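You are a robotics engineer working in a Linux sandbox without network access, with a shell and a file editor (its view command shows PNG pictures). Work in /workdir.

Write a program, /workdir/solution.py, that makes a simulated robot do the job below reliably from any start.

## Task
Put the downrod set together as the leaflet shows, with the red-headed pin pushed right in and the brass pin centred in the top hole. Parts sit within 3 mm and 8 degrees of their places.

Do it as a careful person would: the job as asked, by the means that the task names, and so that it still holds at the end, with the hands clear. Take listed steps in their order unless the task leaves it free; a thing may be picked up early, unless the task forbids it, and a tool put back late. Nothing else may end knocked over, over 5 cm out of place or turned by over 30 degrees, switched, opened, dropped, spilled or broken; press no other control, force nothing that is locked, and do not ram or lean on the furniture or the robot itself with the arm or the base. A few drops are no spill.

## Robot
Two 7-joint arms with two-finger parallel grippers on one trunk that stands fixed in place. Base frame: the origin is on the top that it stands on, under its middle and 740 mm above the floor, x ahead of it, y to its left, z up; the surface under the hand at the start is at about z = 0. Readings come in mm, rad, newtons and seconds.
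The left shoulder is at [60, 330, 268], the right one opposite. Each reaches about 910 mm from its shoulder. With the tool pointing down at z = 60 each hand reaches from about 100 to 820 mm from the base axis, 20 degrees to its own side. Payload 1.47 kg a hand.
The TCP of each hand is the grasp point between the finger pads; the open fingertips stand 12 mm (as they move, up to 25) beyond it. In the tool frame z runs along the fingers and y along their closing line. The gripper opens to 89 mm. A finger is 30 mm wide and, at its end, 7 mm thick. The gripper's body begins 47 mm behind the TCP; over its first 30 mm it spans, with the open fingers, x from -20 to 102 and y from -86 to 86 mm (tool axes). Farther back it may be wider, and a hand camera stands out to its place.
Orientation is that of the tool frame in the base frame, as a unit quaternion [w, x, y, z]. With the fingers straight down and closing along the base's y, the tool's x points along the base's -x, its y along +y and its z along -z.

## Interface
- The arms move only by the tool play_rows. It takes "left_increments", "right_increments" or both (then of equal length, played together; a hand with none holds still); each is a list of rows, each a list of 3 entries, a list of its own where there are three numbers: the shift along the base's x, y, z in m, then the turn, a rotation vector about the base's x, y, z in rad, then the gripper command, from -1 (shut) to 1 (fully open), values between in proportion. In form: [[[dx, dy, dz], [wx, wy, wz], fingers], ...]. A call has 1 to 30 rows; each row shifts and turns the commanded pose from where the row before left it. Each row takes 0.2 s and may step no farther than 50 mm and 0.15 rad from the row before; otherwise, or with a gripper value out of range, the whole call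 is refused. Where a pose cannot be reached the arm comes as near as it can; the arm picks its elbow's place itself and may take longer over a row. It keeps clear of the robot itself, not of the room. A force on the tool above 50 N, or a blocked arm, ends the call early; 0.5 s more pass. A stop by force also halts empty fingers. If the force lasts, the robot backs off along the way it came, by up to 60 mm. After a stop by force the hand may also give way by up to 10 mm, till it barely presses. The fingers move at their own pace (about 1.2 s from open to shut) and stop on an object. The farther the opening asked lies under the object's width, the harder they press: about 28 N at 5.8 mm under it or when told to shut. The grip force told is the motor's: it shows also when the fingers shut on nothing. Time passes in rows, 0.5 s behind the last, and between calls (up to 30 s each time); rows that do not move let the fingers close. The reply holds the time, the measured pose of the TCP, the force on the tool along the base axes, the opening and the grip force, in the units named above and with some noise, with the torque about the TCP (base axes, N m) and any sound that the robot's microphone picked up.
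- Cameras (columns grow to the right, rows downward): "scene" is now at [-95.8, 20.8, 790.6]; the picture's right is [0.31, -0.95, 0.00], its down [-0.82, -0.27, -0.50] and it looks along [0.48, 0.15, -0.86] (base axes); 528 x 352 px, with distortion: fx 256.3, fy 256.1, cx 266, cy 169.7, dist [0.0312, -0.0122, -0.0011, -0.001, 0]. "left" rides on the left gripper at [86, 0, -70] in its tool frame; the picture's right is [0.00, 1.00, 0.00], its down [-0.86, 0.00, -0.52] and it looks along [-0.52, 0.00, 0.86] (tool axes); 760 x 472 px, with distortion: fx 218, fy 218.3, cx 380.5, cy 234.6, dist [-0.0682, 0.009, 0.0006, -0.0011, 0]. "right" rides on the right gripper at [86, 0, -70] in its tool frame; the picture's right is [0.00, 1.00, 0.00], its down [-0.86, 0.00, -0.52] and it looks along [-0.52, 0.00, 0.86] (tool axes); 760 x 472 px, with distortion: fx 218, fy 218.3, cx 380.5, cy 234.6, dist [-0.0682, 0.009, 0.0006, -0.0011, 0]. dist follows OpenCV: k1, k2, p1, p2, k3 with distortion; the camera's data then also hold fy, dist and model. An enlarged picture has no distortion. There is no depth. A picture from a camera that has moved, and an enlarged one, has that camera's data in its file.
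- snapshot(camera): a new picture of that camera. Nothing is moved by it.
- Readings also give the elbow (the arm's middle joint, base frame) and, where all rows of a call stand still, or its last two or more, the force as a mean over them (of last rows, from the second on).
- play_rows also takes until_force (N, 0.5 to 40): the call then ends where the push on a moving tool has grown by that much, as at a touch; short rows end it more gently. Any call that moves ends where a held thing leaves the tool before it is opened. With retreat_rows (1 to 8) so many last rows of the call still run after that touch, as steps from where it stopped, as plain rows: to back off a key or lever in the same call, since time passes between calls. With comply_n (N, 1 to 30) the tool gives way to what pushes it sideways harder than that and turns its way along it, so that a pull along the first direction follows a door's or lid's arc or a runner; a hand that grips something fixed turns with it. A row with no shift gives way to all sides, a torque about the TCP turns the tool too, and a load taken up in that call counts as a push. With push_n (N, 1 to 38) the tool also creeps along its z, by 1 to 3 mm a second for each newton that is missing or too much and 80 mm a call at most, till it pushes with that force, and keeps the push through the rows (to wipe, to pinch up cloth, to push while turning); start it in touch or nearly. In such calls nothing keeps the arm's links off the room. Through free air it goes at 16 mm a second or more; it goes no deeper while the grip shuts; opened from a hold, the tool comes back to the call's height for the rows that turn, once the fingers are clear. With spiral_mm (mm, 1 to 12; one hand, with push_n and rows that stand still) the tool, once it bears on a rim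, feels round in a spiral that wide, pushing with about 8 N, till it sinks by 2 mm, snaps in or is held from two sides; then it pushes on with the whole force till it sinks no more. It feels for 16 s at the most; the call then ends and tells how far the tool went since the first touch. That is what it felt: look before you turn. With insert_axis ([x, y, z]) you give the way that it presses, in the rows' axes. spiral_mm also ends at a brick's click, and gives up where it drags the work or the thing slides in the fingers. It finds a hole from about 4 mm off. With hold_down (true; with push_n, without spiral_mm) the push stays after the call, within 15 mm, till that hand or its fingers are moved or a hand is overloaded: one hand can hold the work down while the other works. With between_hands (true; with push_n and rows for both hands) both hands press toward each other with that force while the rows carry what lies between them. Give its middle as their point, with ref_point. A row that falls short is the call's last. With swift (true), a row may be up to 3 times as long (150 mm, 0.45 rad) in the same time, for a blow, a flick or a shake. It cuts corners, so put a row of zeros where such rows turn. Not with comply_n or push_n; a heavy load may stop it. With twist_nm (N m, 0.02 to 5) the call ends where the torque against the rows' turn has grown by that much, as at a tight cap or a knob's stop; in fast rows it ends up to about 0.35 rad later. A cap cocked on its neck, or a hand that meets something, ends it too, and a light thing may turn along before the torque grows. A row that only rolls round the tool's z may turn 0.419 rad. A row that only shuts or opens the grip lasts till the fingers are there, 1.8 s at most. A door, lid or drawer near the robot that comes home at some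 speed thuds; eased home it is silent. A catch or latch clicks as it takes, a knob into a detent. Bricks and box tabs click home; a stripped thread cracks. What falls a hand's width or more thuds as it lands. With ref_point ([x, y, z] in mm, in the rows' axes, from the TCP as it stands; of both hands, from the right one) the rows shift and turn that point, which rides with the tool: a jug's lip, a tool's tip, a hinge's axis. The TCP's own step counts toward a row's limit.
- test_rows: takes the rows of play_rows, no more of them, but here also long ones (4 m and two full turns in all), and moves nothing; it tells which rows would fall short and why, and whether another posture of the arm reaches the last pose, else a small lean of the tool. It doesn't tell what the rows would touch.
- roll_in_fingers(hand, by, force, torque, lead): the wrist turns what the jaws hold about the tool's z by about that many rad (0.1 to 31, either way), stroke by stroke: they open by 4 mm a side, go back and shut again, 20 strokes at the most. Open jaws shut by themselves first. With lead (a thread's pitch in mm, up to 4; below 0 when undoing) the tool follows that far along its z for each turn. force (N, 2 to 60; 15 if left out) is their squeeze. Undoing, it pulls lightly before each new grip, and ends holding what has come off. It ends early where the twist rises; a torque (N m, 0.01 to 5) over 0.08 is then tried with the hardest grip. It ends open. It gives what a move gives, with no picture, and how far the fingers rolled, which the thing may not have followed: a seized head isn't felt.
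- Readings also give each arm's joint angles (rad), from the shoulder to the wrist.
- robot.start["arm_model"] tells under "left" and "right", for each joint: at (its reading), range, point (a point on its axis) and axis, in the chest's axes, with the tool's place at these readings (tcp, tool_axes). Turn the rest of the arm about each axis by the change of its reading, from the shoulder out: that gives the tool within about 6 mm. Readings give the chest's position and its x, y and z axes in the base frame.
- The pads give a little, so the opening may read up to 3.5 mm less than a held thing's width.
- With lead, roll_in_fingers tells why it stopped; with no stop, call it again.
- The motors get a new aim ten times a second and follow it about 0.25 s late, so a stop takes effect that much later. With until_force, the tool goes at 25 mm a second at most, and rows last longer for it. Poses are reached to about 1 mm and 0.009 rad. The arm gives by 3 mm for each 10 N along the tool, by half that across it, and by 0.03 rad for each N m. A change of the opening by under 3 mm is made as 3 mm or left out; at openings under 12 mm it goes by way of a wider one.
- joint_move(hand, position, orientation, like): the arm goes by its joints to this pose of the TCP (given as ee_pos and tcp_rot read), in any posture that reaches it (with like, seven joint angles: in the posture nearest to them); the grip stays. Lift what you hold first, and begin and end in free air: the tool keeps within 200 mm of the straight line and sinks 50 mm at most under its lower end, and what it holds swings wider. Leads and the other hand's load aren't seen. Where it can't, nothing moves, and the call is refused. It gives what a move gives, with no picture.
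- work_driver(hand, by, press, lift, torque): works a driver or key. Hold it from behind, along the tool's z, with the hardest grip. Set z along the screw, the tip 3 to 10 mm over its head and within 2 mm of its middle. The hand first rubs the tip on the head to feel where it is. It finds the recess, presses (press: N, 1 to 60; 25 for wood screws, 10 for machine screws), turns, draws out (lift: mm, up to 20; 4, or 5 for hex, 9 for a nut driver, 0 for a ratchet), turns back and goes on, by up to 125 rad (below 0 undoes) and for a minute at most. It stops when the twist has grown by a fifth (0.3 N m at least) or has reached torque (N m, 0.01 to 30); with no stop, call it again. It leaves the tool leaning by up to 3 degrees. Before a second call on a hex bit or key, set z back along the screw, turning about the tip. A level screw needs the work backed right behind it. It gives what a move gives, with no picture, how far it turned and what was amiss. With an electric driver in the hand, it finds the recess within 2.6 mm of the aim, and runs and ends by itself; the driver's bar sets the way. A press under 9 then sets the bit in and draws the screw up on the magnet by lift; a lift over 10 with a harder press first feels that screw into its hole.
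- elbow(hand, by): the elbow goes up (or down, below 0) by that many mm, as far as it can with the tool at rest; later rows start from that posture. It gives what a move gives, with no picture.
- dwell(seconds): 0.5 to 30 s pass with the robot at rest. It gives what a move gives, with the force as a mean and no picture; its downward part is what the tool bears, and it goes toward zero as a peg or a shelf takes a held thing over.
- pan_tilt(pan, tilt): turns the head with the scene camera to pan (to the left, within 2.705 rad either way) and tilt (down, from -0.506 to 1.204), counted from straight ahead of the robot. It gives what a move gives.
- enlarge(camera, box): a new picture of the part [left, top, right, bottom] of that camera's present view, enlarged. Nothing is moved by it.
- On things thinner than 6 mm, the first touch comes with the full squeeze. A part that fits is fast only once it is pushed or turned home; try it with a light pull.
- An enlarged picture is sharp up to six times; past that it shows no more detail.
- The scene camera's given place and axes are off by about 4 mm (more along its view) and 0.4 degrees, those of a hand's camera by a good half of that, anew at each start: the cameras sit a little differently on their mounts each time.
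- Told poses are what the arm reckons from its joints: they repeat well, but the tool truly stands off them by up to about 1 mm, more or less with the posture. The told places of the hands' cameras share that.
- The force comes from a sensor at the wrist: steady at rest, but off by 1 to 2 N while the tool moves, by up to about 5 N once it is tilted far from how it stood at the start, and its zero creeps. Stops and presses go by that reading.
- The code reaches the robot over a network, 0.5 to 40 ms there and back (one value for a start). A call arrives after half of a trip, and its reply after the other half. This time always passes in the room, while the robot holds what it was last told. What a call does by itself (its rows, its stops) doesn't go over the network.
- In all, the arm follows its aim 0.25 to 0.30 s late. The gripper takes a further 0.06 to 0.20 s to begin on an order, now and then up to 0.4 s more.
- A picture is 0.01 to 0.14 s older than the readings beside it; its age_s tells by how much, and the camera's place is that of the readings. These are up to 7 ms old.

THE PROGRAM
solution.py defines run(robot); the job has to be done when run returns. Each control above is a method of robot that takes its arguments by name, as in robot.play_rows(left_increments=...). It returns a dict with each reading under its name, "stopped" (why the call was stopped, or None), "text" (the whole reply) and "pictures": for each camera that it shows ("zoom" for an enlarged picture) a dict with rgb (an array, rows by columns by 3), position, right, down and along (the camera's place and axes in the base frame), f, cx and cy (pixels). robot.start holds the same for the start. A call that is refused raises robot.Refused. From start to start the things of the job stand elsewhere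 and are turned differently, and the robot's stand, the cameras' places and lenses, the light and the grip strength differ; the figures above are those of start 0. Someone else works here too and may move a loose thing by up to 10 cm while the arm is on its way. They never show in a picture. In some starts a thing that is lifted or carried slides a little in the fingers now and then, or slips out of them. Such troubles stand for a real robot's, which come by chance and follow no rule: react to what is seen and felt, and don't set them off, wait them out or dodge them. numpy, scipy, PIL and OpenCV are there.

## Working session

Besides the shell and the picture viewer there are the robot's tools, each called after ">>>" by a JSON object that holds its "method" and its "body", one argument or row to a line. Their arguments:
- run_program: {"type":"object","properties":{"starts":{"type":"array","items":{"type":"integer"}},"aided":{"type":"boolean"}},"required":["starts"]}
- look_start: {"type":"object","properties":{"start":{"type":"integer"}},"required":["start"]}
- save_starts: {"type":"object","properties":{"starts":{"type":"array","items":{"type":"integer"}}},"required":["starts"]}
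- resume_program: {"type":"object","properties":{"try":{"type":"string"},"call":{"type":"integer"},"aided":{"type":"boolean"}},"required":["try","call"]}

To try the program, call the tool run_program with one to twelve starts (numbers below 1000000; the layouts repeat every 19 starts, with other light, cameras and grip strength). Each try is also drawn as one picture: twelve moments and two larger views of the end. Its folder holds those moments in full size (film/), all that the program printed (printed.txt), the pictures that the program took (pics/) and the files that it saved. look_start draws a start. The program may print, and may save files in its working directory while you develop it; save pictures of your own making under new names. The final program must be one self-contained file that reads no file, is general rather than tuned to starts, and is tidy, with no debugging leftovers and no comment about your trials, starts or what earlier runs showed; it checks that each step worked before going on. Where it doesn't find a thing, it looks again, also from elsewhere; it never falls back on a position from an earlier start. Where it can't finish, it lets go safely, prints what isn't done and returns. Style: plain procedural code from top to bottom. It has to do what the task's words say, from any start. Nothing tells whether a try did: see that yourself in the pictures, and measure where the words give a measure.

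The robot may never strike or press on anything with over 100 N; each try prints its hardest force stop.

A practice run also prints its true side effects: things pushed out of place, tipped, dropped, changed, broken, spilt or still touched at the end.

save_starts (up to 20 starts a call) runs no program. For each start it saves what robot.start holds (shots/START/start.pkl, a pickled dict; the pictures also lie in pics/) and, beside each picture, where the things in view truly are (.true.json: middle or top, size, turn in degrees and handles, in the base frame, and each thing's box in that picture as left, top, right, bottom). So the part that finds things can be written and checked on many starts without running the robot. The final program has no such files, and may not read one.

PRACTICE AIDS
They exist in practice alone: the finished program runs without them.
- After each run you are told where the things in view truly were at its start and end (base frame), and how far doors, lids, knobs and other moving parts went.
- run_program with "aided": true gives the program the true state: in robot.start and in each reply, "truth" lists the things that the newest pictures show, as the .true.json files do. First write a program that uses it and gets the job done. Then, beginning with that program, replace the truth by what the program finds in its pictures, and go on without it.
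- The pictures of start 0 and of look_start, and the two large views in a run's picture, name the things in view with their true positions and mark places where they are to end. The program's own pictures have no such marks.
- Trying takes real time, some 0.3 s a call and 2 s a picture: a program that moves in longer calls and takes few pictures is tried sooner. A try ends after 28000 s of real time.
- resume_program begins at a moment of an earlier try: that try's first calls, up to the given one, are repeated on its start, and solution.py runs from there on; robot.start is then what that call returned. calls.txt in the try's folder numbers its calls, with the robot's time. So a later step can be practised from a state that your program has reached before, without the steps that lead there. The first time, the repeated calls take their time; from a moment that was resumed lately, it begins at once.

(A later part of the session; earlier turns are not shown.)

```bash
cd /workdir && cat dev/debug.py; cat src/d_robot.py
```

```text
# ---- development hooks
import pickle as _pk, sys as _sys, traceback as _tb, time as _time
_LOG=[]; _TXT=[]
np.set_printoptions(precision=2,suppress=True,linewidth=200)
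def _say(*a): _TXT.append(f"{now.get('time_s',0):6.1f} "+' '.join(str(x) for x in a))
def _caller(k=2):
    f=_sys._getframe(k); n=[]
    while f and len(n)<2:
        if not f.f_code.co_name.startswith(('<','_')): n.append(f.f_code.co_name) if f.f_code.co_name not in ('travel','go','first_reached','fit_load','play') else 0
        f=f.f_back
    return '<'.join(n)
_hv=hand_view
def hand_view(hand,picture):
    v=_hv(hand,picture)
    if '_log' not in picture:
        picture['_log']=dict(tag=_caller(3),h=hand,jpg=cv2.imencode('.jpg',picture['rgb'],[1,96])[1],draw={},i=len(_LOG)); _LOG.append(picture['_log'])
    picture['_log']['view']={k:x for k,x in v.items() if k!='rgb'}; v['log']=picture['_log']; return v
_fit=fit
def fit(name,views,pose,spread,reach,frame=LEVEL,pivot=0.0):
    p,s=_fit(name,views,pose,spread,reach,frame,pivot); c=_caller()
    if not c.startswith(("find_","any_att","quartered")):
        _say('  fit',name,c,'#',[v['log']['i'] for v in views],f'{s:.2f}','at',p[0],'d',frame.T@(p[0]-pose[0]),'rot',np.degrees(frame.T@turn_between(pose[1],p[1])),f'yaw {np.degrees(bearing(p[1][:,0])):.1f}')
        for v in views:
            v['log'].setdefault('fits',[]).append((name,pose,p,s))
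            old=v['log']['draw'].get(name)
            if old is None or not c.startswith('pin_offset') or s>old[1]:
                v['log']['draw'][name]=(traced(name,v,p,*outline(SHAPES[name],(v['eye']-p[0])@p[1]))[1],s)
    return p,s
_play=play
def play(robot,hand,path,**o):
    try: return _play(robot,hand,path,**o)
    finally: _say(hand[0],_caller(),len(path),pose_of(hand)[0],f'yaw {np.degrees(yaw_of(pose_of(hand)[1])):.0f} lean {np.degrees(np.arccos(min(1,-pose_of(hand)[1][2,2]))):.0f}','F',now[hand+'_force'],'w',now[hand+'_grip_width'],'q',np.round(now[hand+'_joint angles'],1),(now['stopped'] or '')[:90],now['text'][now['text'].find('sound'):][:60] if 'sound' in now['text'] else '')
_reach=reachable
def reachable(robot,hand,path):
    class R:
        Refused=robot.Refused
        def test_rows(self,**k):
            r=robot.test_rows(**k); t=r['text']; _WHY[0]=t[t.find('('):].split(';')[0][:60]+f'/{len(list(k.values())[0])})'; return r
    _WHY=['refused']; ok=_reach(R(),hand,path)
    if not ok: _say('  unreachable',_WHY[0],hand,path[-1][0],f'yaw {np.degrees(yaw_of(path[-1][1])):.0f} lean {np.degrees(np.arccos(min(1,-path[-1][1][2,2]))):.0f}')
    return ok
_scan=scan
def scan(robot,hand):
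    old=dict(parts); _scan(robot,hand); _say('  scan #',len(_LOG)-1,{n:middle_of(n,p)[:2].round().tolist() for n,p in parts.items() if old.get(n) is not p},'rest' in world and (world['rest'][0][:2],round(np.degrees(bearing(world['rest'][1][:,0])))))
_cal=calibrate
def calibrate(robot,hand):
    r=_cal(robot,hand); _say('  cal',hand,cameras[hand]['mount']*[1,1,1,1e3,1e3,1e3],parts['coupling'][0],np.degrees(bearing(parts['coupling'][1][:,0]))); return r
_any=any_attitude
def any_attitude(name,views,point,yaw,reach,hints=()):
    p,s=_any(name,views,point,yaw,reach,hints); c=_caller()
    if s>0.45 or c.startswith('measure'): _say('  attitude',name,c,'#',[v['log']['i'] for v in views],f'{s:.2f}','mid',middle_of(name,p),'axis',p[1][:,2])
    if not c.startswith('find_') or s>0.45:
        for v in views: v['log']['draw'][name+str(round(s,2))]=(traced(name,v,p,*outline(SHAPES[name],(v['eye']-p[0])@p[1]))[1],s)
    return p,s
_steady=steady_force
def steady_force(robot,hand,goal):
    d=goal[0]-aim[hand][0]; f=_steady(robot,hand,goal); _TXT.pop(); _say('    step',d,'at',pose_of(hand)[0],'F',f); return f
_travel=travel
def travel(robot,hand,goal,then=()):
    ok=_travel(robot,hand,goal,then); q=np.round(now[hand+'_joint angles'],1)
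    if ok and str(q) not in _TXT[-1]: _say('  elbow',q,pose_of(hand)[0]-aim[hand][0])
    return ok
_take=take
def take(robot,hand,name,grasp):
    _say('  take',name,{k:round(float(grasp[k]),1) for k in('cost','room','direct')}); _take(robot,hand,name,grasp)
_step=do_step
def do_step(robot,name):
    _say('== STEP',name)
    try: _step(robot,name)
    except Setback as e: _say('!! SETBACK',e); raise
_run=run
def run(robot):
    try: _run(robot)
    finally:
        _pk.dump(_LOG,open('log.pkl','wb')); open('log.txt','w').write('\n'.join(_TXT)+'\n')
_go=go
def go(robot,hand,goal,then=()):
    n=len(_TXT); ok=_go(robot,hand,goal,then)
    if not ok and not (len(_TXT)>n and 'unreachable' in _TXT[-1]): _say('  no way',hand,goal[0],f'yaw {np.degrees(yaw_of(goal[1])):.0f} strain {strain(hand,goal):.0f} room {room_for(hand,[goal]):.1f} from room {room_for(hand,[aim[hand]]):.1f}')
    return ok
_mr=make_room
def make_room(robot,name,poses,points):
    placed=poses[0][0]+points@poses[0][1].T
    _say('  make_room',name,poses[0][0],'leaflet',leaflet_gap(placed).min(),'boxes',box_gaps(placed,obstacles_but(name)).min(0),'low',placed[:,2].min(),{n:middle_of(n,p).round().tolist() for n,p in parts.items()})
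    return _mr(robot,name,poses,points)

# ---------------------------------------------------------------- the robot and what it knows

SIDE = dict(left=1, right=-1)
SHOULDER = dict(left=np.array([60.0, 330.0, 0.0]), right=np.array([60.0, -330.0, 0.0]))
CAMERA_AT = np.array([85.7, 0.0, -70.4])
CAMERA_AXES = turn([0, -0.5434, 0]) @ turn(UP * np.pi / 2)
WRIST = 247.0     # how far the wrist is behind the TCP
STEP = 30.0       # how far a hand travels in one row

now = {}          # the newest readings
aim = {}          # hand -> the pose it was last told
jaws = {}         # hand -> the opening it was last told
cameras = {}      # hand -> its camera's lens and the corrections to its place
held = {}         # hand -> (name, pose in the tool frame) of what it holds
holds = {}        # hand -> the width of its grip, whether its load can be fitted directly, whether it holds inside
way_out = {}      # hand -> the pose to back off to when its work at close quarters is over
parked = set()    # the hands that are out of the way
baulked = set()   # the hands that could not bring the pin now at hand to its hole
botched = []      # the grasps that have failed since the last one that held
barred = []       # (hand, pose) for each pose that an arm has failed to get to
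parts = {}        # name -> pose of each part that has been found and is not held
measured = set()  # the parts whose pose comes from a close look
lost = {}         # name -> where a part was last, which may now lie any way round
fitted = []       # the parts that are in their place
world = {}        # where the leaflet, the rod's holder and the pin rest are


def fingertip(gap):
    """How far the fingertips stand beyond the TCP at this opening."""
    return np.interp(gap, [20, 45, 67, 89], [25.3, 23.3, 19.3, 12.0])


def tool_axes(yaw, pitch=0.0, roll=0.0):
    """Fingers down, the camera on the side given by yaw; pitch lowers the camera's side."""
    return turn(UP * yaw) @ turn([0, pitch, 0]) @ turn([roll, 0, 0]) @ np.diag([1.0, -1.0, -1.0])


def yaw_of(axes):
    return bearing(np.cross(UP, axes[:, 1]) + axes[:, 0])


def pose_of(hand):
    w, x, y, z = now[hand + "_tcp_rot"]
    return np.array(now[hand + "_ee_pos"], float), Rotation.from_quat([x, y, z, w]).as_matrix()


def gap_of(hand):
    """The opening that the fingers have or are on their way to."""
    return holds[hand]["width"] if hand in held else jaws[hand]


def other(hand):
    return "left" if hand == "right" else "right"


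def forget(name):
    """Notes that a part is not where it was thought to be."""
    lost[name] = middle_of(name, parts.pop(name))
    measured.discard(name)
    if name in fitted:
        fitted.remove(name)


# ---------------------------------------------------------------- keeping clear

def crust(*spans, gap):
    """Points on the faces of a box."""
    points = block(*spans, gap=gap)
    return points[((points == points.min(0)) | (points == points.max(0))).any(1)]


@functools.cache
def hand_points(gap):
    """Points on the hand, its camera and its wrist, in the tool frame."""
    tip, half = fingertip(gap), gap / 2
    finger = np.vstack([crust((-15, 15), (half, half + 7), (tip - 11, tip), gap=5),
                        crust((-15, 15), (half, half + 13), (tip - 30, tip - 11), gap=9),
                        crust((-15, 15), (half, half + 24), (tip - 50, tip - 30), gap=12),
                        crust((-15, 15), (half, 52 + 0.38 * gap), (-90, tip - 52), gap=14)])
    points = [finger, finger * [1, -1, 1],
              crust((-24, 24), (-54, 54), (-80, -47), gap=12), crust((-33, 33), (-54, 54), (-150, -95), gap=16),
              crust((-58, -30), (-17, 17), (-118, -80), gap=14), crust((72, 110), (-22, 22), (-97, -65), gap=12),
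              crust((37, 80), (-18, 18), (-122, -92), gap=15)]
    return np.vstack(points + [circle(50, z, 12) for z in (-160, -200, -240, -280)])


def laden_points(hand):
    """Points on the hand as it is now and on its load."""
    return np.vstack([hand_points(gap_of(hand))] + ([skin_of(*held[hand])] if hand in held else []))


def obstacles_but(*without):
    """What stands on the table, as upright rounded boxes: x, y, yaw, half length and width, rounding, top."""
    rows = [(0, 0, 0, 0, 0, 42, 800)]
    for x, y, _ in SHOULDER.values():
        rows += [(x, y, 0, 0, 0, 66, 16), (x, y, 0, 0, 0, 52, 330)]
    for name, pose in parts.items():
        if name not in without:
            rows += boxes_of(name, pose)
    if "holder" in world:
        rows += [(*world["holder"][:2], 0, 0, 0, 20, 30), (*world["holder"][:2], 0, 0, 0, 42, 5)]
    if "rest" in world:
        origin, axes = world["rest"]
        rows += [(*(origin + axes @ [x, y, 0])[:2], bearing(axes[:, 0]), length, width, 0, top)
                 for x, y, length, width, top in REST_BLOCKS]
    return np.array(rows, float)


def boxes_of(name, pose):
    axis = pose[1][:, 2]
    if abs(axis[2]) < 0.98:
        frame = turn(UP * bearing(axis))
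        points = skin_of(name, pose) @ frame
        low, high = points.min(0), points.max(0)
        return [(*(frame @ (low + high) / 2)[:2], bearing(axis), *(high - low)[:2] / 2, 0, high[2])]
    radius, z = SHAPES[name]["profile"].T
    middle, z = middle_of(name, pose), pose[0][2] + axis[2] * z
    shoulder = z[radius > 0.8 * radius.max()].max()
    neck = radius[z >= min(shoulder + 1, z.max())].max()
    return [(*middle[:2], 0, 0, 0, radius.max(), shoulder), (*middle[:2], 0, 0, 0, neck, z.max())]


def box_gaps(points, obstacles):
    x, y, yaw, length, width, rounding, top = obstacles.T
    dx, dy = points[:, :1] - x, points[:, 1:2] - y
    u = np.abs(dx * np.cos(yaw) + dy * np.sin(yaw)) - length
    v = np.abs(dy * np.cos(yaw) - dx * np.sin(yaw)) - width
    out = np.hypot(np.maximum(u, 0), np.maximum(v, 0)) + np.minimum(np.maximum(u, v), 0) - rounding
    over = points[:, 2:] - top
    return np.hypot(np.maximum(out, 0), np.maximum(over, 0)) + np.minimum(np.maximum(out, over), 0)


def wall_gap(points):
    """How far the points are from the wall that stands close behind the leaflet."""
    return LEAFLET_DEPTH - (points - world["leaflet"][0]) @ world["leaflet"][1][:, 0]


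def leaflet_gap(points):
    """How far the points are from the leaflet and from the wall, less a margin for each."""
    deep, along, high = ((points - world["leaflet"][0]) @ world["leaflet"][1]).T
    board = np.maximum.reduce([high * np.cos(LEAFLET_SLOPE) - deep * np.sin(LEAFLET_SLOPE), -deep,
                               np.abs(along) - LEAFLET_WIDTH / 2, high - LEAFLET_FACE * np.sin(LEAFLET_SLOPE)])
    return np.minimum(board - 12, wall_gap(points) - 48)


def clearance(poses, points, obstacles):
    """The least room, up to 30 mm, that these points of the tool frame have in any of the poses."""
    least = 30.0
    for origin, axes in poses:
        placed = origin + points @ axes.T
        low, high = placed.min(0), placed.max(0)
        aside = np.maximum(low[:2] - obstacles[:, :2], obstacles[:, :2] - high[:2]).max(1)
        near = obstacles[(aside < obstacles[:, 3:6].sum(1) + 30) & (obstacles[:, 6] > low[2] - 30)]
        least = min(least, leaflet_gap(placed).min(), box_gaps(placed, near).min(initial=30),
                    low[2] if low[2] < -0.5 else 30)
    return least


def room_for(hand, poses, *without):
    """The clearance of the hand as it is now, with its load, from all but the named parts."""
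    return clearance(poses, laden_points(hand), obstacles_but(*without))


def twist_of(hand, pose):
    """How far the camera's side is turned from the side that faces away from the shoulder."""
    return wrap(yaw_of(pose[1]) - bearing(pose[0] - SHOULDER[hand]))


def outward(hand, pose):
    """How much the fingers point away from the hand's shoulder, from -1 to 1."""
    return pose[1][:, 2] @ unit(flat(pose[0] - SHOULDER[hand]))


def wrist_room(hand, poses):
    """The least room of the forearm's end, which stands out beside the tool's axis.

    It comes low where the tool leans, and may swing right under the axis if the fingers point outward."""
    ends = []
    for origin, axes in [pose for pose in poses if pose[1][2, 2] > -0.96]:
        along = axes[:, 2]
        side = flat(-along if outward(hand, (origin, axes)) > 0.2 else SHOULDER[hand] - origin + WRIST * along)
        ends.append(origin - WRIST * along + align(-UP, along) @ unit(side) * 76)
    if not ends:
        return np.inf
    ends = np.array(ends)
    return min(ends[:, 2].min(), leaflet_gap(ends).min(), box_gaps(ends, obstacles_but()).min()) - 55


def elbow_room(hand, wrist, lean, twist):
    """The elbow's room from the wall. It may swing out sideways the more, the more the tool leans and twists."""
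    swivel = min(0.4 + lean + 0.8 * max(twist - 1.6, 0), np.pi / 2)
    out = 275 * np.sin(swivel) * heading(bearing(wrist - SHOULDER[hand]) + np.pi / 2)
    return wall_gap((wrist + SHOULDER[hand]) / 2 + np.array([out, -out])).min() - 75


def roomy(hand, pose):
    """A place near the pose's where the hand, raised high, is well in reach and clear of the robot itself."""
    place, rival = flat(pose[0]), SHOULDER[other(hand)]
    limits = [(SHOULDER[hand], 210, 600), (np.zeros(3), 200, np.inf), (rival, 240, np.inf),
              (rival - 105 * flat(pose[1][:, 0]), 175, np.inf)]
    for centre, least, most in limits * 4:
        distance = max(apart(place, centre), 1.0)
        if not least <= distance <= most:
            place = centre + (place - centre) * min(max(distance, least), most) / distance
    return place


def strain(hand, pose):
    """A cost for how awkward a pose is for the arm; infinite where it is hopeless."""
    wrist = pose[0] - WRIST * pose[1][:, 2]
    stretch = apart(wrist, SHOULDER[hand])
    twist = abs(twist_of(hand, pose))
    lean = np.arccos(np.clip(-pose[1][2, 2], -1, 1))
    if (twist > 2.6 or not 140 < stretch < 725 or apart(wrist, SHOULDER[other(hand)]) < 145
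            or outward(hand, pose) > 0.65 or wrist_room(hand, [pose]) < 10
            or elbow_room(hand, wrist, lean, twist) < 10):
        return np.inf
    return (np.interp(stretch, [140, 170, 240, 450, 725], [90, 14, 0, 0, 8]) + 0.8 * twist + 8 * max(twist - 2, 0)
            + 0.2 * apart(roomy(hand, pose), pose[0]) + 10 * max(outward(hand, pose), 0)
            + 100 * sum(arm == hand and unlike(pose, place) < 70 for arm, place in barred))


# ---------------------------------------------------------------- moving

def straight(start, goal, step=STEP):
    spin = turn_between(start[1], goal[1])
    count = int(np.ceil(max(np.linalg.norm(goal[0] - start[0]) / step, np.linalg.norm(spin) / 0.13, 1e-3)))
    return [(start[0] + s * (goal[0] - start[0]), turn(s * spin) @ start[1]) for s in np.arange(1, count + 1) / count]


def swing(hand, start, goal):
    """A path round the shoulder that never turns the camera towards it, where the wrist's range ends."""
    ends, leans = [], []
    for origin, axes in (start, goal):
        azimuth = bearing(origin - SHOULDER[hand])
        ends.append([apart(origin, SHOULDER[hand]), azimuth, origin[2], azimuth + wrap(yaw_of(axes) - azimuth)])
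        leans.append(turn(-UP * yaw_of(axes)) @ axes)
    change, spin = np.subtract(ends[1], ends[0]), turn_between(*leans)
    length = np.linalg.norm(change[:3] * [1, max(ends[0][0], ends[1][0]), 1])
    count = int(np.ceil(max(length / STEP, np.hypot(change[3], np.linalg.norm(spin)) / 0.13, 1e-3)))
    path = []
    for s in np.arange(1, count + 1) / count:
        radius, azimuth, z, yaw = ends[0] + s * change
        path.append((SHOULDER[hand] + radius * heading(azimuth) + z * UP, turn(UP * yaw) @ turn(s * spin) @ leans[0]))
    return path


def ascent(hand, end, height, shares):
    """A path from an end of a route up to the height. Between these shares of its rise it draws to a roomy place."""
    origin, axes = end
    top = max(height, origin[2])
    first, second = np.interp(shares, [0, 1], [np.clip(90, origin[2], top), top])
    place, path = roomy(hand, end), [end]
    for corner in (flat(origin) + first * UP, place + second * UP, place + top * UP):
        if np.linalg.norm(corner - path[-1][0]) > 0.01:
            path += straight(path[-1], (corner, axes))
    return path


def routes(hand, goal):
    """Clear ways to the goal: straight if it is near, then the lowest of each kind that goes up, across and down."""
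    start = aim[hand]
    points, obstacles = laden_points(hand), obstacles_but()
    at_ends = min(18, clearance([start, goal], points, obstacles) - 0.5)
    if np.linalg.norm(goal[0] - start[0]) < 120 and np.linalg.norm(turn_between(start[1], goal[1])) < 0.3:
        if clearance(straight(start, goal, 10), points, obstacles) >= max(at_ends, 1):
            yield straight(start, goal)
    lowest = 62 - min((points @ axes[2]).min() for axes in (start[1], goal[1]))
    heights = np.arange(max(lowest, min(start[0][2], goal[0][2])), 420, 25)
    margins = (28, 14, at_ends) if hand in held else (14, at_ends)
    cramped = any(apart(roomy(hand, end), end[0]) > 1 for end in (start, goal))
    for shares in ((0, 1), (0, 0.2), (1, 1)) if cramped else ((1, 1),):
        for across, height in itertools.product(margins, heights):
            up, down = [ascent(hand, end, height, shares) for end in (start, goal)]
            over = swing(hand, up[-1], down[-1])
            between = [((a[0] + b[0]) / 2, a[1]) for a, b in zip(over, over[1:])]
            if (clearance(up + down, points, obstacles) >= min(at_ends, max(at_ends - 4, 1))
                    and clearance(over + between, points, obstacles) >= across
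                    and wrist_room(hand, up + over + down) >= min(20, wrist_room(hand, [start, goal]) - 3)):
                yield up[1:] + over + down[-2::-1]
                break


def rows_for(hand, path):
    command = float(np.clip(jaws[hand] / 44.5 - 1, -1, 1))
    return [[((b[0] - a[0]) / 1000).tolist(), turn_between(a[1], b[1]).tolist(), command]
            for a, b in zip([aim[hand]] + path, path)]


def reachable(robot, hand, path):
    picked = [path[k] for k in np.unique(np.linspace(len(path) - 1, 0, min(len(path), 30)).round().astype(int))]
    try:
        reply = robot.test_rows(**{hand + "_increments": rows_for(hand, picked)})
    except robot.Refused:
        return False
    return not reply.get(hand + " hand would fall short")


def play(robot, hand, path, **options):
    """Follows the path and comes to rest. False if a touch that was asked for ended it."""
    parked.discard(hand)
    path = path + path[-1:] * 2
    rows = rows_for(hand, path)
    for first in range(0, len(rows), 30):
        now.update(robot.play_rows(**{hand + "_increments": rows[first:first + 30]}, **options))
        stop = now["stopped"] or ""
        origin, axes = aim[hand] = pose_of(hand)
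        if hand in held and ("left the tool" in stop or now[hand + "_grip_width"] < gap_of(hand) - 3):
            jaws[hand] = gap_of(hand) + 12
            name, seat = held.pop(hand)
            lost[name] = middle_of(name, compose(aim[hand], seat))
            raise Setback(f"the {TITLES[name]} slipped out of the fingers")
        if "as was asked" in stop:
            return False
        due, slack = path[:first + 30][-1], 1 if first + 30 >= len(rows) else 4
        off, askew = origin - due[0], turn_between(due[1], axes)
        if stop or np.linalg.norm(off) > 4 * slack or np.linalg.norm(askew) > 0.04 * slack:
            barred.append((hand, path[-1]))
            if np.linalg.norm(now[hand + "_force"]) > 8:
                way_out.setdefault(hand, shifted(aim[hand], 20 * UP))
            raise Setback(stop or f"the {hand} arm fell short of its pose")
    aim[hand] = due[0] + 0.3 * off, turn(0.3 * askew) @ due[1]
    return True


def move(robot, hand, goal, step=STEP):
    play(robot, hand, straight(aim[hand], goal, step))


def feel(robot, hand, goal, force=5.0, step=5.0):
    """Moves gently to the goal. False if something was touched on the way."""
    return play(robot, hand, straight(aim[hand], goal, step), until_force=force)


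def grip(robot, hand, gap):
    jaws[hand] = gap
    play(robot, hand, [aim[hand]] * 2)
    return now[hand + "_grip_width"]


def back_off(robot, hand):
    move(robot, hand, way_out.pop(hand), step=15)


def travel(robot, hand, goal, then=()):
    """Travels to the goal if a way is clear and the poses after it can be reached as well.

    On a long way the elbow drifts down, so it is raised again."""
    for path in routes(hand, goal):
        if reachable(robot, hand, path + list(then)):
            play(robot, hand, path)
            if abs(np.sin(now[hand + "_joint angles"][2])) > 0.35:
                now.update(robot.elbow(hand=hand, by=300))
            return True
    return False


def go(robot, hand, goal, then=()):
    """Travels to a place of work, once the other hand is out of the way."""
    if strain(hand, goal) == np.inf or room_for(hand, [goal]) < 2:
        return False
    park(robot, other(hand))
    return travel(robot, hand, goal, then)


def unwind(robot, hand):
    """Brings an empty arm whose shoulder or wrist has turned over back to its plain posture."""
    q = now[hand + "_joint angles"]
    if min(np.cos(q[2]), np.cos(q[4])) > 0 or hand in held:
        return
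    twist = float(np.clip(twist_of(hand, aim[hand]), -2, 2))
    for inward, radius in ((0.85, 440), (0.85, 360), (0.3, 360), (-0.4, 360)):
        azimuth = -SIDE[hand] * inward
        goal = SHOULDER[hand] + radius * heading(azimuth) + 380 * UP, tool_axes(azimuth + twist)
        if wall_gap(goal[0]) > 250 and room_for(hand, [goal]) >= 30 and travel(robot, hand, goal):
            q = now[hand + "_joint angles"]
            like = [inward, float(q[1] * np.cos(q[2])), 0.0, q[3], 0.0, abs(q[5]), SIDE[hand] * twist]
            now.update(robot.joint_move(hand=hand, position=now[hand + "_ee_pos"], orientation=now[hand + "_tcp_rot"],
                                        like=like))
            aim[hand] = pose_of(hand)
            return


def park(robot, hand):
    """Takes the hand as far to its own side as the wall allows, or at least high up."""
    if hand in parked:
        return
    if hand not in held:
        jaws[hand] = 20.0
    unwind(robot, hand)
    goals = []
    for azimuth, radius in ((35, 380), (55, 300), (35, 280), (15, 250), (0, 220), (-15, 215), (-30, 215), (-45, 215)):
        azimuth = SIDE[hand] * np.radians(azimuth)
        goals.append((SHOULDER[hand] + radius * heading(azimuth) + 340 * UP, tool_axes(azimuth + SIDE[hand] * 2.0)))
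    for goal in goals + [(roomy(hand, aim[hand]) + 340 * UP, aim[hand][1])]:
        if room_for(hand, [goal]) > 5 and travel(robot, hand, goal):
            break
    parked.add(hand)


# ---------------------------------------------------------------- looking

def plain_view(picture):
    axes = np.column_stack([picture[key] for key in ("right", "down", "along")])
    return dict(rgb=picture["rgb"], f=picture["f"], cx=picture["cx"], cy=picture["cy"],
                dist=picture.get("dist", (0, 0)), eye=np.array(picture["position"], float),
                axes=Rotation.from_matrix(axes).as_matrix())


def mounted(view, mount):
    """The view with its camera placed on the tool by the mount's corrections."""
    view["eye"], view["axes"] = compose(view["tool"], (CAMERA_AT + mount[:3], turn(mount[3:]) @ CAMERA_AXES))
    return view


def hand_view(hand, picture):
    view, camera = plain_view(picture), cameras[hand]
    axes = turn(camera["tilt"]) @ view["axes"] @ CAMERA_AXES.T
    view.update(tool=(view["eye"] + camera["shift"] - axes @ CAMERA_AT, axes), gap=now[hand + "_grip_width"],
                screens={name: parts[name] for name in fitted})
    if hand in held:
        view["screens"][held[hand][0]] = compose(view["tool"], held[hand][1])
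    return mounted(view, camera["mount"])


def zoom(robot, hand, point, radius):
    """An enlarged picture of what lies within radius of the point."""
    lens = mounted(dict(cameras[hand]["lens"], tool=pose_of(hand)), cameras[hand]["mount"])
    size = np.array(lens["rgb"].shape[1::-1], float)
    middle = project(lens, point)
    extent = np.abs(project(lens, point + circle(radius, 0, 8) @ lens["axes"].T) - middle).max(0)
    half = size * np.clip((extent / size).max(), 1 / 12, 0.499)
    middle = np.clip(middle, half, size - half)
    return robot.enlarge(camera=hand, box=[*(middle - half).tolist(), *(middle + half).tolist()])["pictures"]["zoom"]


def look(robot, hand, point, radius):
    return hand_view(hand, zoom(robot, hand, point, radius))


def calibrate(robot, hand):
    """Finds how the hand's camera sits on the tool, from views of the coupling on all sides that it can reach."""
    spot, camera = parts["coupling"][0], cameras[hand]
    pictures, tools = [], []
    for side, height in ((1, 260), (1, 80), (0, 150), (-1, 80), (-1, 260)):
        options = [(flat(spot) + UP * (height + more), tool_axes(bearing(spot - SHOULDER[hand]) + side * twist))
                   for twist in (1.5, 1.1, 0.7) for more in (0, 40, 90)]
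        if any(go(robot, hand, pose) for pose in options[:9 if side else 3]):
            pictures.append(zoom(robot, hand, spot + 18 * UP, 52))
            tools.append(pose_of(hand))
    if len(pictures) < 4:
        return False
    camera["tilt"] += np.mean([turn_between(hand_view(hand, p)["tool"][1], t[1]) for p, t in zip(pictures, tools)], 0)
    camera["shift"] += np.mean([t[0] - hand_view(hand, p)["tool"][0] for p, t in zip(pictures, tools)], 0)
    views = [hand_view(hand, picture) for picture in pictures]
    spread = np.array([3, 3, 3, 0.008, 0.008, 0.008, 8, 8, 0.5, 0.1])
    start = np.array([0, 0, 0, 0, 0, 0, spot[0], spot[1], 0, bearing(parts["coupling"][1][:, 0])])
    x = np.concatenate([camera["mount"], start[6:]])

    def coupling(x):
        return x[6:9], turn(UP * x[9])

    def errors(x):
        return np.hstack([0.2 * misfit(pairs, mounted(view, x[:6]), coupling(x)) for pairs, view in zip(found, views)]
                         + [(x - start) / spread])

    for reach in (14, 4, 1, 0):
        found = [match("coupling", mounted(view, x[:6]), coupling(x), reach) for view in views]
        x = least_squares(errors, x, loss="soft_l1", x_scale=spread, max_nfev=20).x
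    scores = [match("coupling", mounted(view, x[:6]), coupling(x), 0)["score"] for view in views]
    if min(scores) < 0.3:
        forget("coupling")
        raise Setback("the coupling was not where it was expected")
    camera.update(mount=x[:6], known=True)
    parts["coupling"] = quartered(views, coupling(x))
    return True
```

```bash
cd /workdir && sed -n 219,236p runs/059_start3/log.txt | cut -c1-200; echo ...; grep -n " l \| r " runs/059_start3/log.txt | awk -F: '$1>236 && $1<390' | cut -c1-170; echo ...; sed -n 425,443p runs/059_start3/log.txt | cut -c1-170; echo ...;  grep -n " l \| r \|take\|fit cup fit" runs/059_start3/log.txt | awk -F: '$1>443 && $1<600' | cut -c1-200
```

```text
 357.2 == UPSET
 361.0 l approach<close_in 11 [327.8 -22.6 204.3] yaw -135 lean 49 F [-0.2, 0.1, 0.6] w 24.1 q [ 1.3  0.2 -0.   2.  -0.7  1.5 -0.8]  
 361.0   scan # 57 {'ball': [418.0, 216.0], 'brass': [441.0, 23.0]} (array([290.47,  74.42]), 0)
 361.0   fit cup measure<close_in # [58] 0.77 at [409.99 -91.17   0.  ] d [ 0.27 -0.12  0.  ] rot [0. 0. 0.] yaw 0.0
 363.7 l approach<close_in 4 [370.7 -64.3 104.2] yaw -135 lean 49 F [-0.4, 0.3, 0.7] w 24.1 q [ 1.3  0.5 -0.1  1.8 -0.8  1.3 -0.7]  
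 363.7   fit cup measure<close_in # [59] 0.68 at [409.1  -91.33   0.  ] d [-0.89 -0.16  0.  ] rot [0. 0. 0.] yaw 0.0
 363.7   take cup {'cost': 0.0, 'room': 30.0, 'direct': 1.0}
 365.1 l move<take 1 [369.6 -65.1 104.1] yaw -135 lean 49 F [-0.4, 0.0, 0.9] w 24.1 q [ 1.3  0.5 -0.1  1.8 -0.8  1.3 -0.7]  
 368.1 l feel<take 10 [369.9 -64.6  59. ] yaw -135 lean 49 F [-0.4, 0.0, 0.4] w 24.1 q [ 1.3  0.6 -0.1  1.8 -0.8  1.2 -0.7]  
 370.0 l grip<take 2 [369.8 -64.5  58.9] yaw -135 lean 48 F [-0.6, 0.3, 0.8] w 4.8 q [ 1.3  0.6 -0.1  1.8 -0.8  1.2 -0.7]  
 371.6 l move<back_off 3 [370.  -64.1 104. ] yaw -135 lean 48 F [-0.1, 0.2, -0.5] w 4.8 q [ 1.3  0.5 -0.1  1.8 -0.7  1.3 -0.8]  
 381.0 l do_step<run 36 [415.4  12.5 121.3] yaw 65 lean 81 F [-0.1, 0.2, 0.0] w 4.8 q [ 1.3  0.9 -0.2  1.5 -0.8  1.9  2.5]  
 384.8 l feel<do_step 14 [415.2  12.8  51.3] yaw 65 lean 81 F [0.1, 0.2, -0.2] w 4.8 q [ 1.3  1.1 -0.2  1.4 -0.8  1.8  2.6]  
 386.5 l grip<let_go 2 [415.2  12.9  51.2] yaw 65 lean 81 F [-0.1, 0.2, 0.9] w 18.8 q [ 1.3  1.1 -0.2  1.4 -0.8  1.8  2.6]  
 389.7 l move<do_step 11 [382.7 -58.5  63.3] yaw 65 lean 81 F [-0.1, -0.1, 0.5] w 18.8 q [ 1.3  1.2 -0.2  1.  -0.7  2.   2.5]  
 391.0 l move<do_step 2 [382.4 -58.9 123.7] yaw 65 lean 81 F [0.0, 0.2, 0.7] w 18.8 q [ 1.4  1.1 -0.2  1.1 -0.8  2.   2.4]  
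 391.0 == RIGHT IT
 394.8 l search<pick 14 [387.1  62.3 260.4] yaw -0 lean 0 F [-0.3, 0.1, 0.5] w 18.8 q [ 1.1 -0.2 -0.4  2.1 -0.1  1.2  0.8]  
...
239: 402.9 l approach<close_in 18 [309.   19.2 213.7] yaw -120 lean 43 F [-0.4, 0.2, 0.5] w 0.0 q [ 1.3  0.1 -0.1  2.  -0.5  1.5 -0.7]  
242: 410.4 l approach<close_in 12 [366.2  -2.8 115.6] yaw -135 lean 41 F [-0.3, 0.0, 0.6] w 0.0 q [ 1.   0.3 -0.5  2.2  0.9  1.2 -2.4]  
245: 414.7 l move<take 1 [364.8  -2.8 116.6] yaw -135 lean 41 F [-0.2, 0.1, 0.6] w 0.0 q [ 1.   0.3 -0.5  2.2  0.9  1.2 -2.4]  
246: 417.7 l feel<take 10 [365.1  -3.1  71.2] yaw -135 lean 41 F [0.0, 0.1, 0.5] w 0.0 q [ 1.   0.4 -0.5  2.2  1.   1.1 -2.5]  
247: 419.6 l feel<take 5 [365.1  -3.   69.1] yaw -135 lean 41 F [-0.1, 0.0, 0.6] w 0.0 q [ 1.   0.4 -0.5  2.2  1.   1.1 -2.5]  
248: 421.6 l grip<take 2 [365.   -3.1  68.7] yaw -135 lean 41 F [-0.1, 0.3, -0.2] w 26.0 q [ 1.   0.4 -0.5  2.2  1.   1.1 -2.5]  
249: 423.1 l move<back_off 3 [365.4  -3.1 114.3] yaw -135 lean 41 F [0.2, 0.0, -0.6] w 25.5 q [ 1.   0.3 -0.5  2.2  0.9  1.2 -2.4]  
311: 435.3 l put_down<fetch 33 [403.  -30.9 106.5] yaw 57 lean 51 F [-0.2, 0.3, -0.6] w 26.0 q [ 0.9  0.4 -0.4  2.1  1.2  1.2  0.7]  
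342: 439.1 l move<put_down 1 [404.3 -30.2 101.8] yaw 57 lean 52 F [0.3, 0.2, -0.4] w 26.0 q [ 0.9  0.4 -0.4  2.1  1.2  1.2  0.7]  
343: 442.2 l feel<put_down 11 [404.4 -30.3  52.3] yaw 57 lean 52 F [-0.2, 0.1, -0.4] w 26.0 q [ 0.9  0.6 -0.4  2.   1.3  1.2  0.6]  
344: 444.1 l grip<let_go 2 [404.4 -30.3  52. ] yaw 57 lean 51 F [-0.1, 0.2, 0.3] w 0.0 q [ 0.9  0.6 -0.4  2.   1.3  1.2  0.6]  
345: 446.3 l move<back_off 6 [437.9  22.  102.2] yaw 57 lean 51 F [-0.1, 0.2, 0.5] w 0.0 q [ 0.8  0.5 -0.5  2.   1.1  1.3  0.7]  
346: 449.7 l search<pick 12 [380.3 -69.7 261.2] yaw 0 lean 0 F [-0.3, -0.1, 0.5] w 0.0 q [ 1.3  0.1 -0.4  1.8  0.1  1.2  0.9]  
349: 457.1 l approach<close_in 13 [306.4 -18.2 206.2] yaw -90 lean 0 F [-0.6, 0.0, 0.4] w 24.1 q [ 1.4 -0.1 -0.4  2.2 -0.1  1.  -0.6]  
354: 464.2 l approach<close_in 4 [367.3 -18.4 106.4] yaw -90 lean 0 F [-0.4, 0.2, 0.5] w 24.1 q [ 1.3  0.2 -0.4  2.2  0.1  0.8 -0.8]  
358: 468.9 l move<take 1 [367.1 -18.3 106.4] yaw -90 lean 0 F [-0.5, -0.2, 0.5] w 24.1 q [ 1.3  0.2 -0.4  2.2  0.1  0.8 -0.8]  
359: 471.8 l feel<take 10 [367.  -19.   60.7] yaw -90 lean 0 F [-0.4, -0.2, 0.6] w 24.1 q [ 1.2  0.3 -0.4  2.3  0.2  0.6 -0.8]  
360: 473.8 l grip<take 2 [367.1 -18.9  60.9] yaw -90 lean 0 F [-0.2, 0.3, 0.7] w 5.6 q [ 1.2  0.3 -0.4  2.3  0.2  0.6 -0.8]  
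361: 475.5 l move<back_off 4 [366.8 -18.6 105.8] yaw -90 lean 0 F [-0.1, -0.1, -0.7] w 5.6 q [ 1.2  0.2 -0.4  2.2  0.1  0.8 -0.8]  
363: 477.4 l put_down<do_step 3 [336.5 -36.5 117.1] yaw -106 lean 0 F [-0.2, 0.0, -0.2] w 5.6 q [ 1.3  0.1 -0.3  2.2  0.1  0.8 -1. ]  
365: 478.7 l move<put_down 1 [336.2 -36.1 112.2] yaw -106 lean 1 F [-0.6, 0.2, -0.2] w 5.6 q [ 1.3  0.1 -0.3  2.3  0.1  0.8 -1. ]  
366: 481.6 l feel<put_down 10 [336.1 -36.4  62.8] yaw -106 lean 1 F [0.1, 0.0, 0.3] w 5.6 q [ 1.3  0.2 -0.4  2.3  0.2  0.6 -1. ]  
367: 483.6 l grip<let_go 2 [336.  -36.4  62.8] yaw -106 lean 1 F [-0.4, 0.0, 0.5] w 16.0 q [ 1.3  0.2 -0.4  2.3  0.2  0.6 -1. ]  
368: 485.3 l move<back_off 4 [336.2 -36.7 121.8] yaw -106 lean 1 F [-0.2, -0.1, 0.1] w 16.0 q [ 1.3  0.1 -0.4  2.2  0.1  0.8 -1. ]  
370: 490.9 l approach<close_in 22 [311.1  31.6 205.7] yaw 45 lean 48 F [0.2, 0.4, 0.2] w 24.1 q [ 1.1 -0.1 -0.7  2.3  0.8  1.3  0.9]  
373: 494.0 l approach<close_in 4 [352.8  -9.8 104. ] yaw 45 lean 49 F [-0.1, 0.3, 0.2] w 24.1 q [ 1.1  0.4 -0.6  2.1  1.1  1.3  0.6]  
377: 496.5 l move<take 1 [353.2  -9.4 104.1] yaw 45 lean 49 F [0.0, 0.1, 0.2] w 24.1 q [ 0.9  0.3 -0.4  2.1  1.   1.3  0.6]  
378: 499.4 l feel<take 10 [353.1 -10.1  59. ] yaw 45 lean 49 F [-0.1, 0.2, 0.1] w 24.1 q [ 0.9  0.4 -0.4  2.1  1.1  1.2  0.6]  
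379: 501.4 l grip<take 2 [353.1 -10.1  58.8] yaw 45 lean 49 F [0.0, 0.1, 0.4] w 4.8 q [ 0.9  0.5 -0.4  2.1  1.1  1.2  0.6]  
380: 502.9 l move<back_off 3 [353.7  -9.8 104.5] yaw 45 lean 49 F [0.1, -0.3, -0.4] w 4.8 q [ 0.9  0.3 -0.4  2.1  1.   1.3  0.6]  
383: 511.4 l do_step<run 30 [368.5 279.4 121.3] yaw -124 lean 81 F [0.1, 0.4, -0.8] w 4.8 q [ 1.6 -1.5 -1.9  2.1 -0.2  1.6 -1.9]  
385: 516.8 l feel<do_step 14 [368.1 279.6  51.5] yaw -125 lean 81 F [0.0, 0.4, -0.3] w 4.8 q [ 2.2 -0.9 -2.5  2.   0.3  1.6 -2.6]  
386: 518.6 l grip<let_go 2 [368.1 279.6  51.3] yaw -125 lean 81 F [0.2, 0.4, 0.5] w 18.8 q [ 2.2 -0.9 -2.5  2.   0.3  1.6 -2.6]  
387: 521.5 l move<do_step 10 [413.5 344.5  62.7] yaw -125 lean 81 F [0.5, 0.4, -0.5] w 19.6 q [ 2.2 -1.  -2.6  1.7  0.3  1.8 -2.5]  
388: 523.0 l move<do_step 2 [412.9 344.5 123.2] yaw -125 lean 81 F [-0.2, 0.1, -0.5] w 19.6 q [ 2.2 -0.9 -2.5  1.7  0.3  1.8 -2.5]  
...
 591.4 == UPSET
 594.4 l approach<close_in 9 [312.2 -28.6 206. ] yaw 45 lean 49 F [0.1, 0.5, 0.3] w 24.1 q [0.3 0.  0.3 2.2 0.9 1.3 0.9]  
 594.4   scan # 85 {} (array([290.59,  75.32]), 0)
 594.4   fit cup measure<close_in # [86] 0.78 at [ 379.93 -109.1     0.  ] d [-0.36  0.64  0.  ] rot [0. 0. 0.] yaw 45.0
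 596.7 l approach<close_in 4 [353.8 -69.9 103.9] yaw 45 lean 49 F [0.4, 0.7, 0.6] w 24.1 q [0.4 0.4 0.3 2.  0.9 1.1 0.8]  
 596.7   fit cup measure<close_in # [87] 0.66 at [ 380.26 -108.97    0.  ] d [0.33 0.13 0.  ] rot [0. 0. 0.] yaw 45.0
 596.7   take cup {'cost': 0.0, 'room': 30.0, 'direct': 1.0}
 598.1 l move<take 1 [353.7 -69.8 104. ] yaw 45 lean 49 F [0.1, 0.4, 0.6] w 24.1 q [0.4 0.4 0.3 2.  0.9 1.1 0.8]  
 601.0 l feel<take 10 [353.6 -69.4  59.4] yaw 45 lean 49 F [-0.1, 0.5, 0.4] w 24.1 q [0.4 0.5 0.3 2.  0.9 1.  0.8]  
 603.0 l grip<take 2 [353.5 -69.4  59.1] yaw 45 lean 49 F [0.2, 0.2, 0.3] w 4.8 q [0.4 0.5 0.3 2.  0.9 1.  0.8]  
 604.7 l move<back_off 4 [353.2 -69.6 103.6] yaw 45 lean 49 F [-0.1, 0.5, -0.7] w 4.8 q [0.4 0.4 0.3 2.  0.9 1.1 0.8]  
 613.1 l do_step<run 31 [264.7 216.9 120.1] yaw -130 lean 81 F [0.1, 0.5, -0.4] w 4.8 q [ 1.6 -1.1 -1.9  2.5 -0.   1.4 -2.2]  
 614.6   elbow [ 2.3 -0.4 -2.6  2.4  0.5  1.6 -2.8] [ 0.58 -0.32 -0.16]
 618.4 l feel<do_step 14 [263.9 216.8  51.4] yaw -130 lean 81 F [0.0, 0.8, -0.3] w 4.8 q [ 2.2 -0.7 -2.5  2.4  0.4  1.4 -2.7]  
 619.9 l grip<let_go 2 [263.9 216.8  51.3] yaw -130 lean 81 F [-0.1, 0.5, -0.1] w 18.8 q [ 2.2 -0.7 -2.5  2.4  0.4  1.4 -2.7]  
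 623.1 l move<do_step 11 [314.9 276.9  62.9] yaw -130 lean 81 F [0.1, 0.4, -0.3] w 19.6 q [ 2.1 -0.8 -2.5  2.1  0.2  1.6 -2.6]  
 624.4 l move<do_step 2 [315.1 277.  122.4] yaw -130 lean 81 F [0.2, 0.3, -0.7] w 19.6 q [ 2.1 -0.7 -2.4  2.2  0.3  1.7 -2.6]  
 624.4 == RIGHT IT
 628.4 l unwind<pick 15 [349.9  -1.3 379.4] yaw -163 lean 0 F [-0.2, 0.3, 0.4] w 18.8 q [ 2.4  0.5 -2.   1.7  0.5  1.7 -2.4]  
...
445: 638.0 l search<pick 22 [244.9 192.8 260.2] yaw 0 lean 0 F [-0.2, 0.3, 0.6] w 18.8 q [ 0.3 -0.9  0.3  2.6  0.2  1.4  0.4]  
448: 643.9 l search<pick 12 [245.1 192.4 260.4] yaw 86 lean 0 F [-0.3, 0.2, 0.4] w 18.8 q [-0.1 -1.1  0.5  2.6  0.4  1.5  1.6]  
452: 653.3 l search<pick 24 [245.  192.3 260.1] yaw -86 lean 0 F [-0.5, 0.3, 0.4] w 18.8 q [ 1.1 -1.  -0.3  2.6 -0.3  1.4 -0.5]  
455: 659.0 l search<pick 12 [349.7  -1.1 380.6] yaw 0 lean 0 F [-0.4, 0.3, 0.2] w 18.8 q [ 0.9 -0.1 -0.1  1.7 -0.   1.5  0.9]  
460: 668.7 l search<pick 12 [350.  279.7 380.2] yaw 0 lean 0 F [0.0, 0.0, 0.0] w 18.8 q [ 0.7 -0.7 -0.4  2.1 -0.2  1.6  0.4]  
465: 679.3 l approach<close_in 19 [ 252.3 -134.8  255.7] yaw 2 lean 54 F [-0.1, 0.1, 0.2] w 24.1 q [ 0.7  0.2  1.   2.  -1.1  1.5  2.1]  
472: 687.6 l approach<close_in 16 [298.7   8.5 156.8] yaw 62 lean 47 F [-0.3, 0.2, 0.4] w 0.0 q [ 0.6  0.1 -0.1  2.2  0.7  1.3  1.2]  
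474: 693.1 l approach<close_in 10 [249.7 -26.1 147. ] yaw -3 lean 32 F [0.0, 0.1, 0.0] w 0.0 q [0.8 0.1 0.1 2.2 0.5 1.2 0.5]  
476: 698.8 l approach<close_in 8 [289.8 -14.6 140.8] yaw 43 lean 7 F [-0.2, 0.4, 0.1] w 0.0 q [ 0.8  0.   0.2  2.3 -0.   1.   1.8]  
478: 698.8   take cup {'cost': 0.2, 'room': 24.9, 'direct': 0.0}
479: 703.6 l move<take 1 [288.3 -12.7 141.4] yaw 43 lean 5 F [-0.1, 0.1, 0.1] w 0.0 q [ 0.8 -0.   0.2  2.3 -0.   0.9  1.8]  
480: 706.8 l feel<take 11 [288.1 -13.1  90.3] yaw 43 lean 5 F [0.0, 0.2, 0.1] w 0.0 q [ 0.8  0.1  0.2  2.4 -0.1  0.8  1.8]  
481: 708.9 l feel<take 6 [288.1 -13.1  88.3] yaw 43 lean 5 F [-0.2, 0.0, 0.1] w 0.0 q [ 0.8  0.1  0.2  2.4 -0.1  0.8  1.8]  
482: 710.9 l grip<take 2 [288.1 -13.1  88.1] yaw 43 lean 5 F [-0.2, 0.1, -0.8] w 25.5 q [ 0.8  0.1  0.2  2.4 -0.1  0.8  1.8]  
483: 712.4 l move<back_off 3 [288.1 -13.2 132.9] yaw 43 lean 5 F [-0.3, 0.4, -0.4] w 25.5 q [ 0.8  0.   0.2  2.3 -0.   0.9  1.8]  
484: 712.4   fit cup take<take # [98] 0.44 at [282.16 -18.45 116.19] d [ 0.98  1.23 -1.6 ] rot [ 1.66 -0.37 -0.  ] yaw 29.9
485: 712.4   fit cup take<take # [98] 0.35 at [279.58 -20.69 112.92] d [ 1.03  1.33 -1.95] rot [-0.98  0.39  0.  ] yaw 27.5
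486: 712.4   fit cup take<take # [98] 0.45 at [281.21 -17.77 116.65] d [-2.83  0.08  1.47] rot [-0.24  0.11  0.  ] yaw 28.2
487: 712.4   fit cup take<take # [98] 0.28 at [277.15 -23.47 108.32] d [ 0.75  2.01 -1.03] rot [-2.26  0.57  0.  ] yaw 26.4
488: 712.4   fit cup take<take # [98] 0.36 at [281.7  -16.84 117.99] d [-5.4  -0.34  3.67] rot [-0.93 -0.36  0.  ] yaw 27.5
489: 712.4   fit cup take<take # [98] 0.30 at [278.26 -28.14 104.17] d [ 1.79  6.46 -0.78] rot [ 1.94 -0.25  0.  ] yaw 30.1
490: 712.4   fit cup take<take # [98] 0.29 at [277.87 -20.83 116.97] d [-4.24 -0.03 -2.96] rot [-0.37 -1.7  -0.  ] yaw 28.8
491: 712.4   fit cup take<take # [98] 0.35 at [277.02 -21.31 112.12] d [-1.8   0.09 -1.61] rot [ 0.19 -3.23 -0.  ] yaw 29.0
492: 712.4   fit cup take<take # [98] 0.32 at [278.91 -19.78 118.52] d [-6.31 -0.18 -0.97] rot [-0.62 -2.58  0.  ] yaw 28.5
493: 712.4   fit cup take<take # [98] 0.33 at [275.52 -22.62 109.51] d [-0.31  0.19 -2.55] rot [ 0.27 -2.62 -0.  ] yaw 29.2
494: 712.4   fit cup take<take # [98] 0.27 at [279.1  -20.82 120.88] d [-10.38   0.55   0.04] rot [ 0.42 -0.78 -0.  ] yaw 29.5
495: 712.4   fit cup take<take # [98] 0.27 at [265.98 -23.81 105.38] d [-4.65 -5.17 -1.82] rot [-0.47 -0.54  0.  ] yaw 28.8
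496: 712.4   fit cup take<take # [98] 0.35 at [283.19 -15.55 113.12] d [4.02 0.08 2.2 ] rot [-0.18  1.47 -0.  ] yaw 27.2
497: 712.4   fit cup take<take # [98] 0.30 at [282.22 -17.01 111.71] d [5.86 0.56 0.04] rot [0.74 2.8  0.  ] yaw 28.4
498: 712.4   fit cup take<take # [98] 0.31 at [284.97 -15.19 119.52] d [ 2.24  0.56 -0.72] rot [ 1.05  0.34 -0.  ] yaw 28.3
499: 712.4   fit cup take<take # [98] 0.28 at [281.74 -26.   107.75] d [ 2.8   7.03 -0.26] rot [0.97 1.97 0.  ] yaw 28.5
500: 712.4   fit cup take<take # [98] 0.40 at [283.88 -16.16 118.34] d [-2.88  0.63  3.84] rot [ 0.77  4.32 -0.  ] yaw 28.7
501: 712.4   fit cup take<take # [98] 0.30 at [270.64 -18.37 104.92] d [ 3.39 -5.9  -0.01] rot [-0.36  0.97 -0.  ] yaw 26.9
502: 712.4   fit cup take<take # [98] 0.16 at [280.2  -21.95 114.25] d [-4.28  2.59 -0.95] rot [-1.89 -1.15 -0.  ] yaw 28.8
503: 712.4   fit cup take<take # [98] 0.28 at [272.85 -26.58 115.93] d [-9.11  0.77 -6.34] rot [-0.35 -4.38  0.  ] yaw 29.5
504: 712.4   fit cup take<take # [98] 0.26 at [274.33 -29.85 124.53] d [-17.09   3.52  -8.32] rot [-0.85 -6.87 -0.  ] yaw 29.0
505: 712.4   fit cup take<take # [98] 0.25 at [268.45 -27.19 112.  ] d [-9.31 -1.52 -5.86] rot [ 1.   -3.76 -0.  ] yaw 30.3
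506: 712.4   fit cup take<take # [98] 0.26 at [271.85 -24.66 126.38] d [-18.89  -2.06  -6.19] rot [ 0.66 -5.11  0.  ] yaw 30.0
507: 712.4   fit cup take<take # [98] 0.31 at [263.61 -27.56 107.57] d [-9.69 -4.25 -4.84] rot [-0.92 -2.84  0.  ] yaw 29.2
508: 712.4   fit cup take<take # [98] 0.26 at [282.91 -17.61 116.93] d [ 3.13  1.08 -0.93] rot [-0.22  1.05 -0.  ] yaw 23.6
509: 712.4   fit cup take<take # [98] 0.46 at [286.86 -11.7  106.62] d [13.18  0.28  6.34] rot [ 0.19  1.82 -0.  ] yaw 24.6
510: 712.4   fit cup take<take # [98] 0.34 at [289.18 -10.86 115.08] d [8.61 0.64 4.86] rot [ 0.11  3.96 -0.  ] yaw 25.3
511: 712.4   fit cup take<take # [98] 0.43 at [286.36 -12.7  107.89] d [15.8   0.54  1.53] rot [ 0.88  3.77 -0.  ] yaw 26.3
512: 712.4   fit cup take<take # [98] 0.25 at [286.02 -14.32 120.91] d [0.61 0.57 2.26] rot [-0.17  2.15 -0.  ] yaw 24.2
513: 712.4   fit cup take<take # [98] 0.36 at [282.12 -17.15  99.04] d [12.87  1.52  6.58] rot [-0.42  5.42  0.  ] yaw 25.1
544: 720.0 l put_down<fetch 13 [403.9 -14.4 107. ] yaw 56 lean 51 F [0.0, 0.5, -0.8] w 25.5 q [ 0.6  0.4 -0.1  2.1  1.   1.2  0.7]  
575: 722.9 l move<put_down 1 [403.7 -14.1 101.9] yaw 56 lean 52 F [-0.4, 0.1, -0.8] w 25.5 q [ 0.5  0.4 -0.1  2.1  1.1  1.2  0.7]  
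576: 726.1 l feel<put_down 11 [403.4 -14.5  52.4] yaw 56 lean 52 F [0.1, 0.3, -0.8] w 25.5 q [ 0.5  0.5 -0.1  2.1  1.1  1.1  0.6]  
577: 728.0 l grip<let_go 2 [403.5 -14.5  52.3] yaw 56 lean 52 F [0.3, 0.4, 0.2] w 0.0 q [ 0.5  0.5 -0.1  2.1  1.1  1.1  0.6]  
578: 728.8 l move<back_off 6 [414.7   1.8  67.3] yaw 56 lean 52 F [0.2, 0.4, 0.1] w 0.0 q [ 0.5  0.5 -0.1  2.1  1.1  1.2  0.6] stopped in row 2 (left hand): the held thing left the tool; the commanded
580: 731.4 l recover<do_step 8 [414.6   1.9 280.2] yaw 56 lean 52 F [-0.1, 0.1, 0.2] w 0.0 q [ 0.5  0.1 -0.1  2.   0.9  1.4  1. ]  
582: 736.6 l approach<close_in 16 [328.9 -19.5 255.9] yaw 0 lean 68 F [0.0, 0.2, 0.2] w 24.1 q [ 1.3  0.4  0.1  1.7 -0.8  2.   1.5]  
585: 742.2 l search<pick 10 [379.6 -50.6 259.9] yaw 0 lean 0 F [-0.6, 0.3, 0.1] w 24.1 q [ 0.9  0.1  0.   1.9 -0.   1.2  0.9]  
589: 752.9 l approach<close_in 13 [305.4  -6.8 206.9] yaw -90 lean 0 F [-0.5, 0.5, 0.4] w 24.1 q [ 0.9 -0.2  0.1  2.3  0.   1.  -0.6]  
594: 760.0 l approach<close_in 4 [363.9  -7.4 106.4] yaw -90 lean 0 F [-0.2, 0.1, 0.0] w 24.1 q [ 0.8  0.1  0.   2.3 -0.   0.7 -0.7]  
597: 760.0   take cup {'cost': 0.0, 'room': 30.0, 'direct': 1.0}
598: 764.2 l move<take 1 [363.8  -7.3 106.5] yaw -90 lean 0 F [-0.4, -0.1, 0.0] w 24.1 q [ 0.8  0.1  0.   2.3 -0.   0.7 -0.7]  
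599: 767.2 l feel<take 10 [364.8  -7.3  61.7] yaw -90 lean 0 F [-0.1, 0.1, 0.3] w 24.1 q [ 0.9  0.2 -0.1  2.3  0.   0.6 -0.8]  
```

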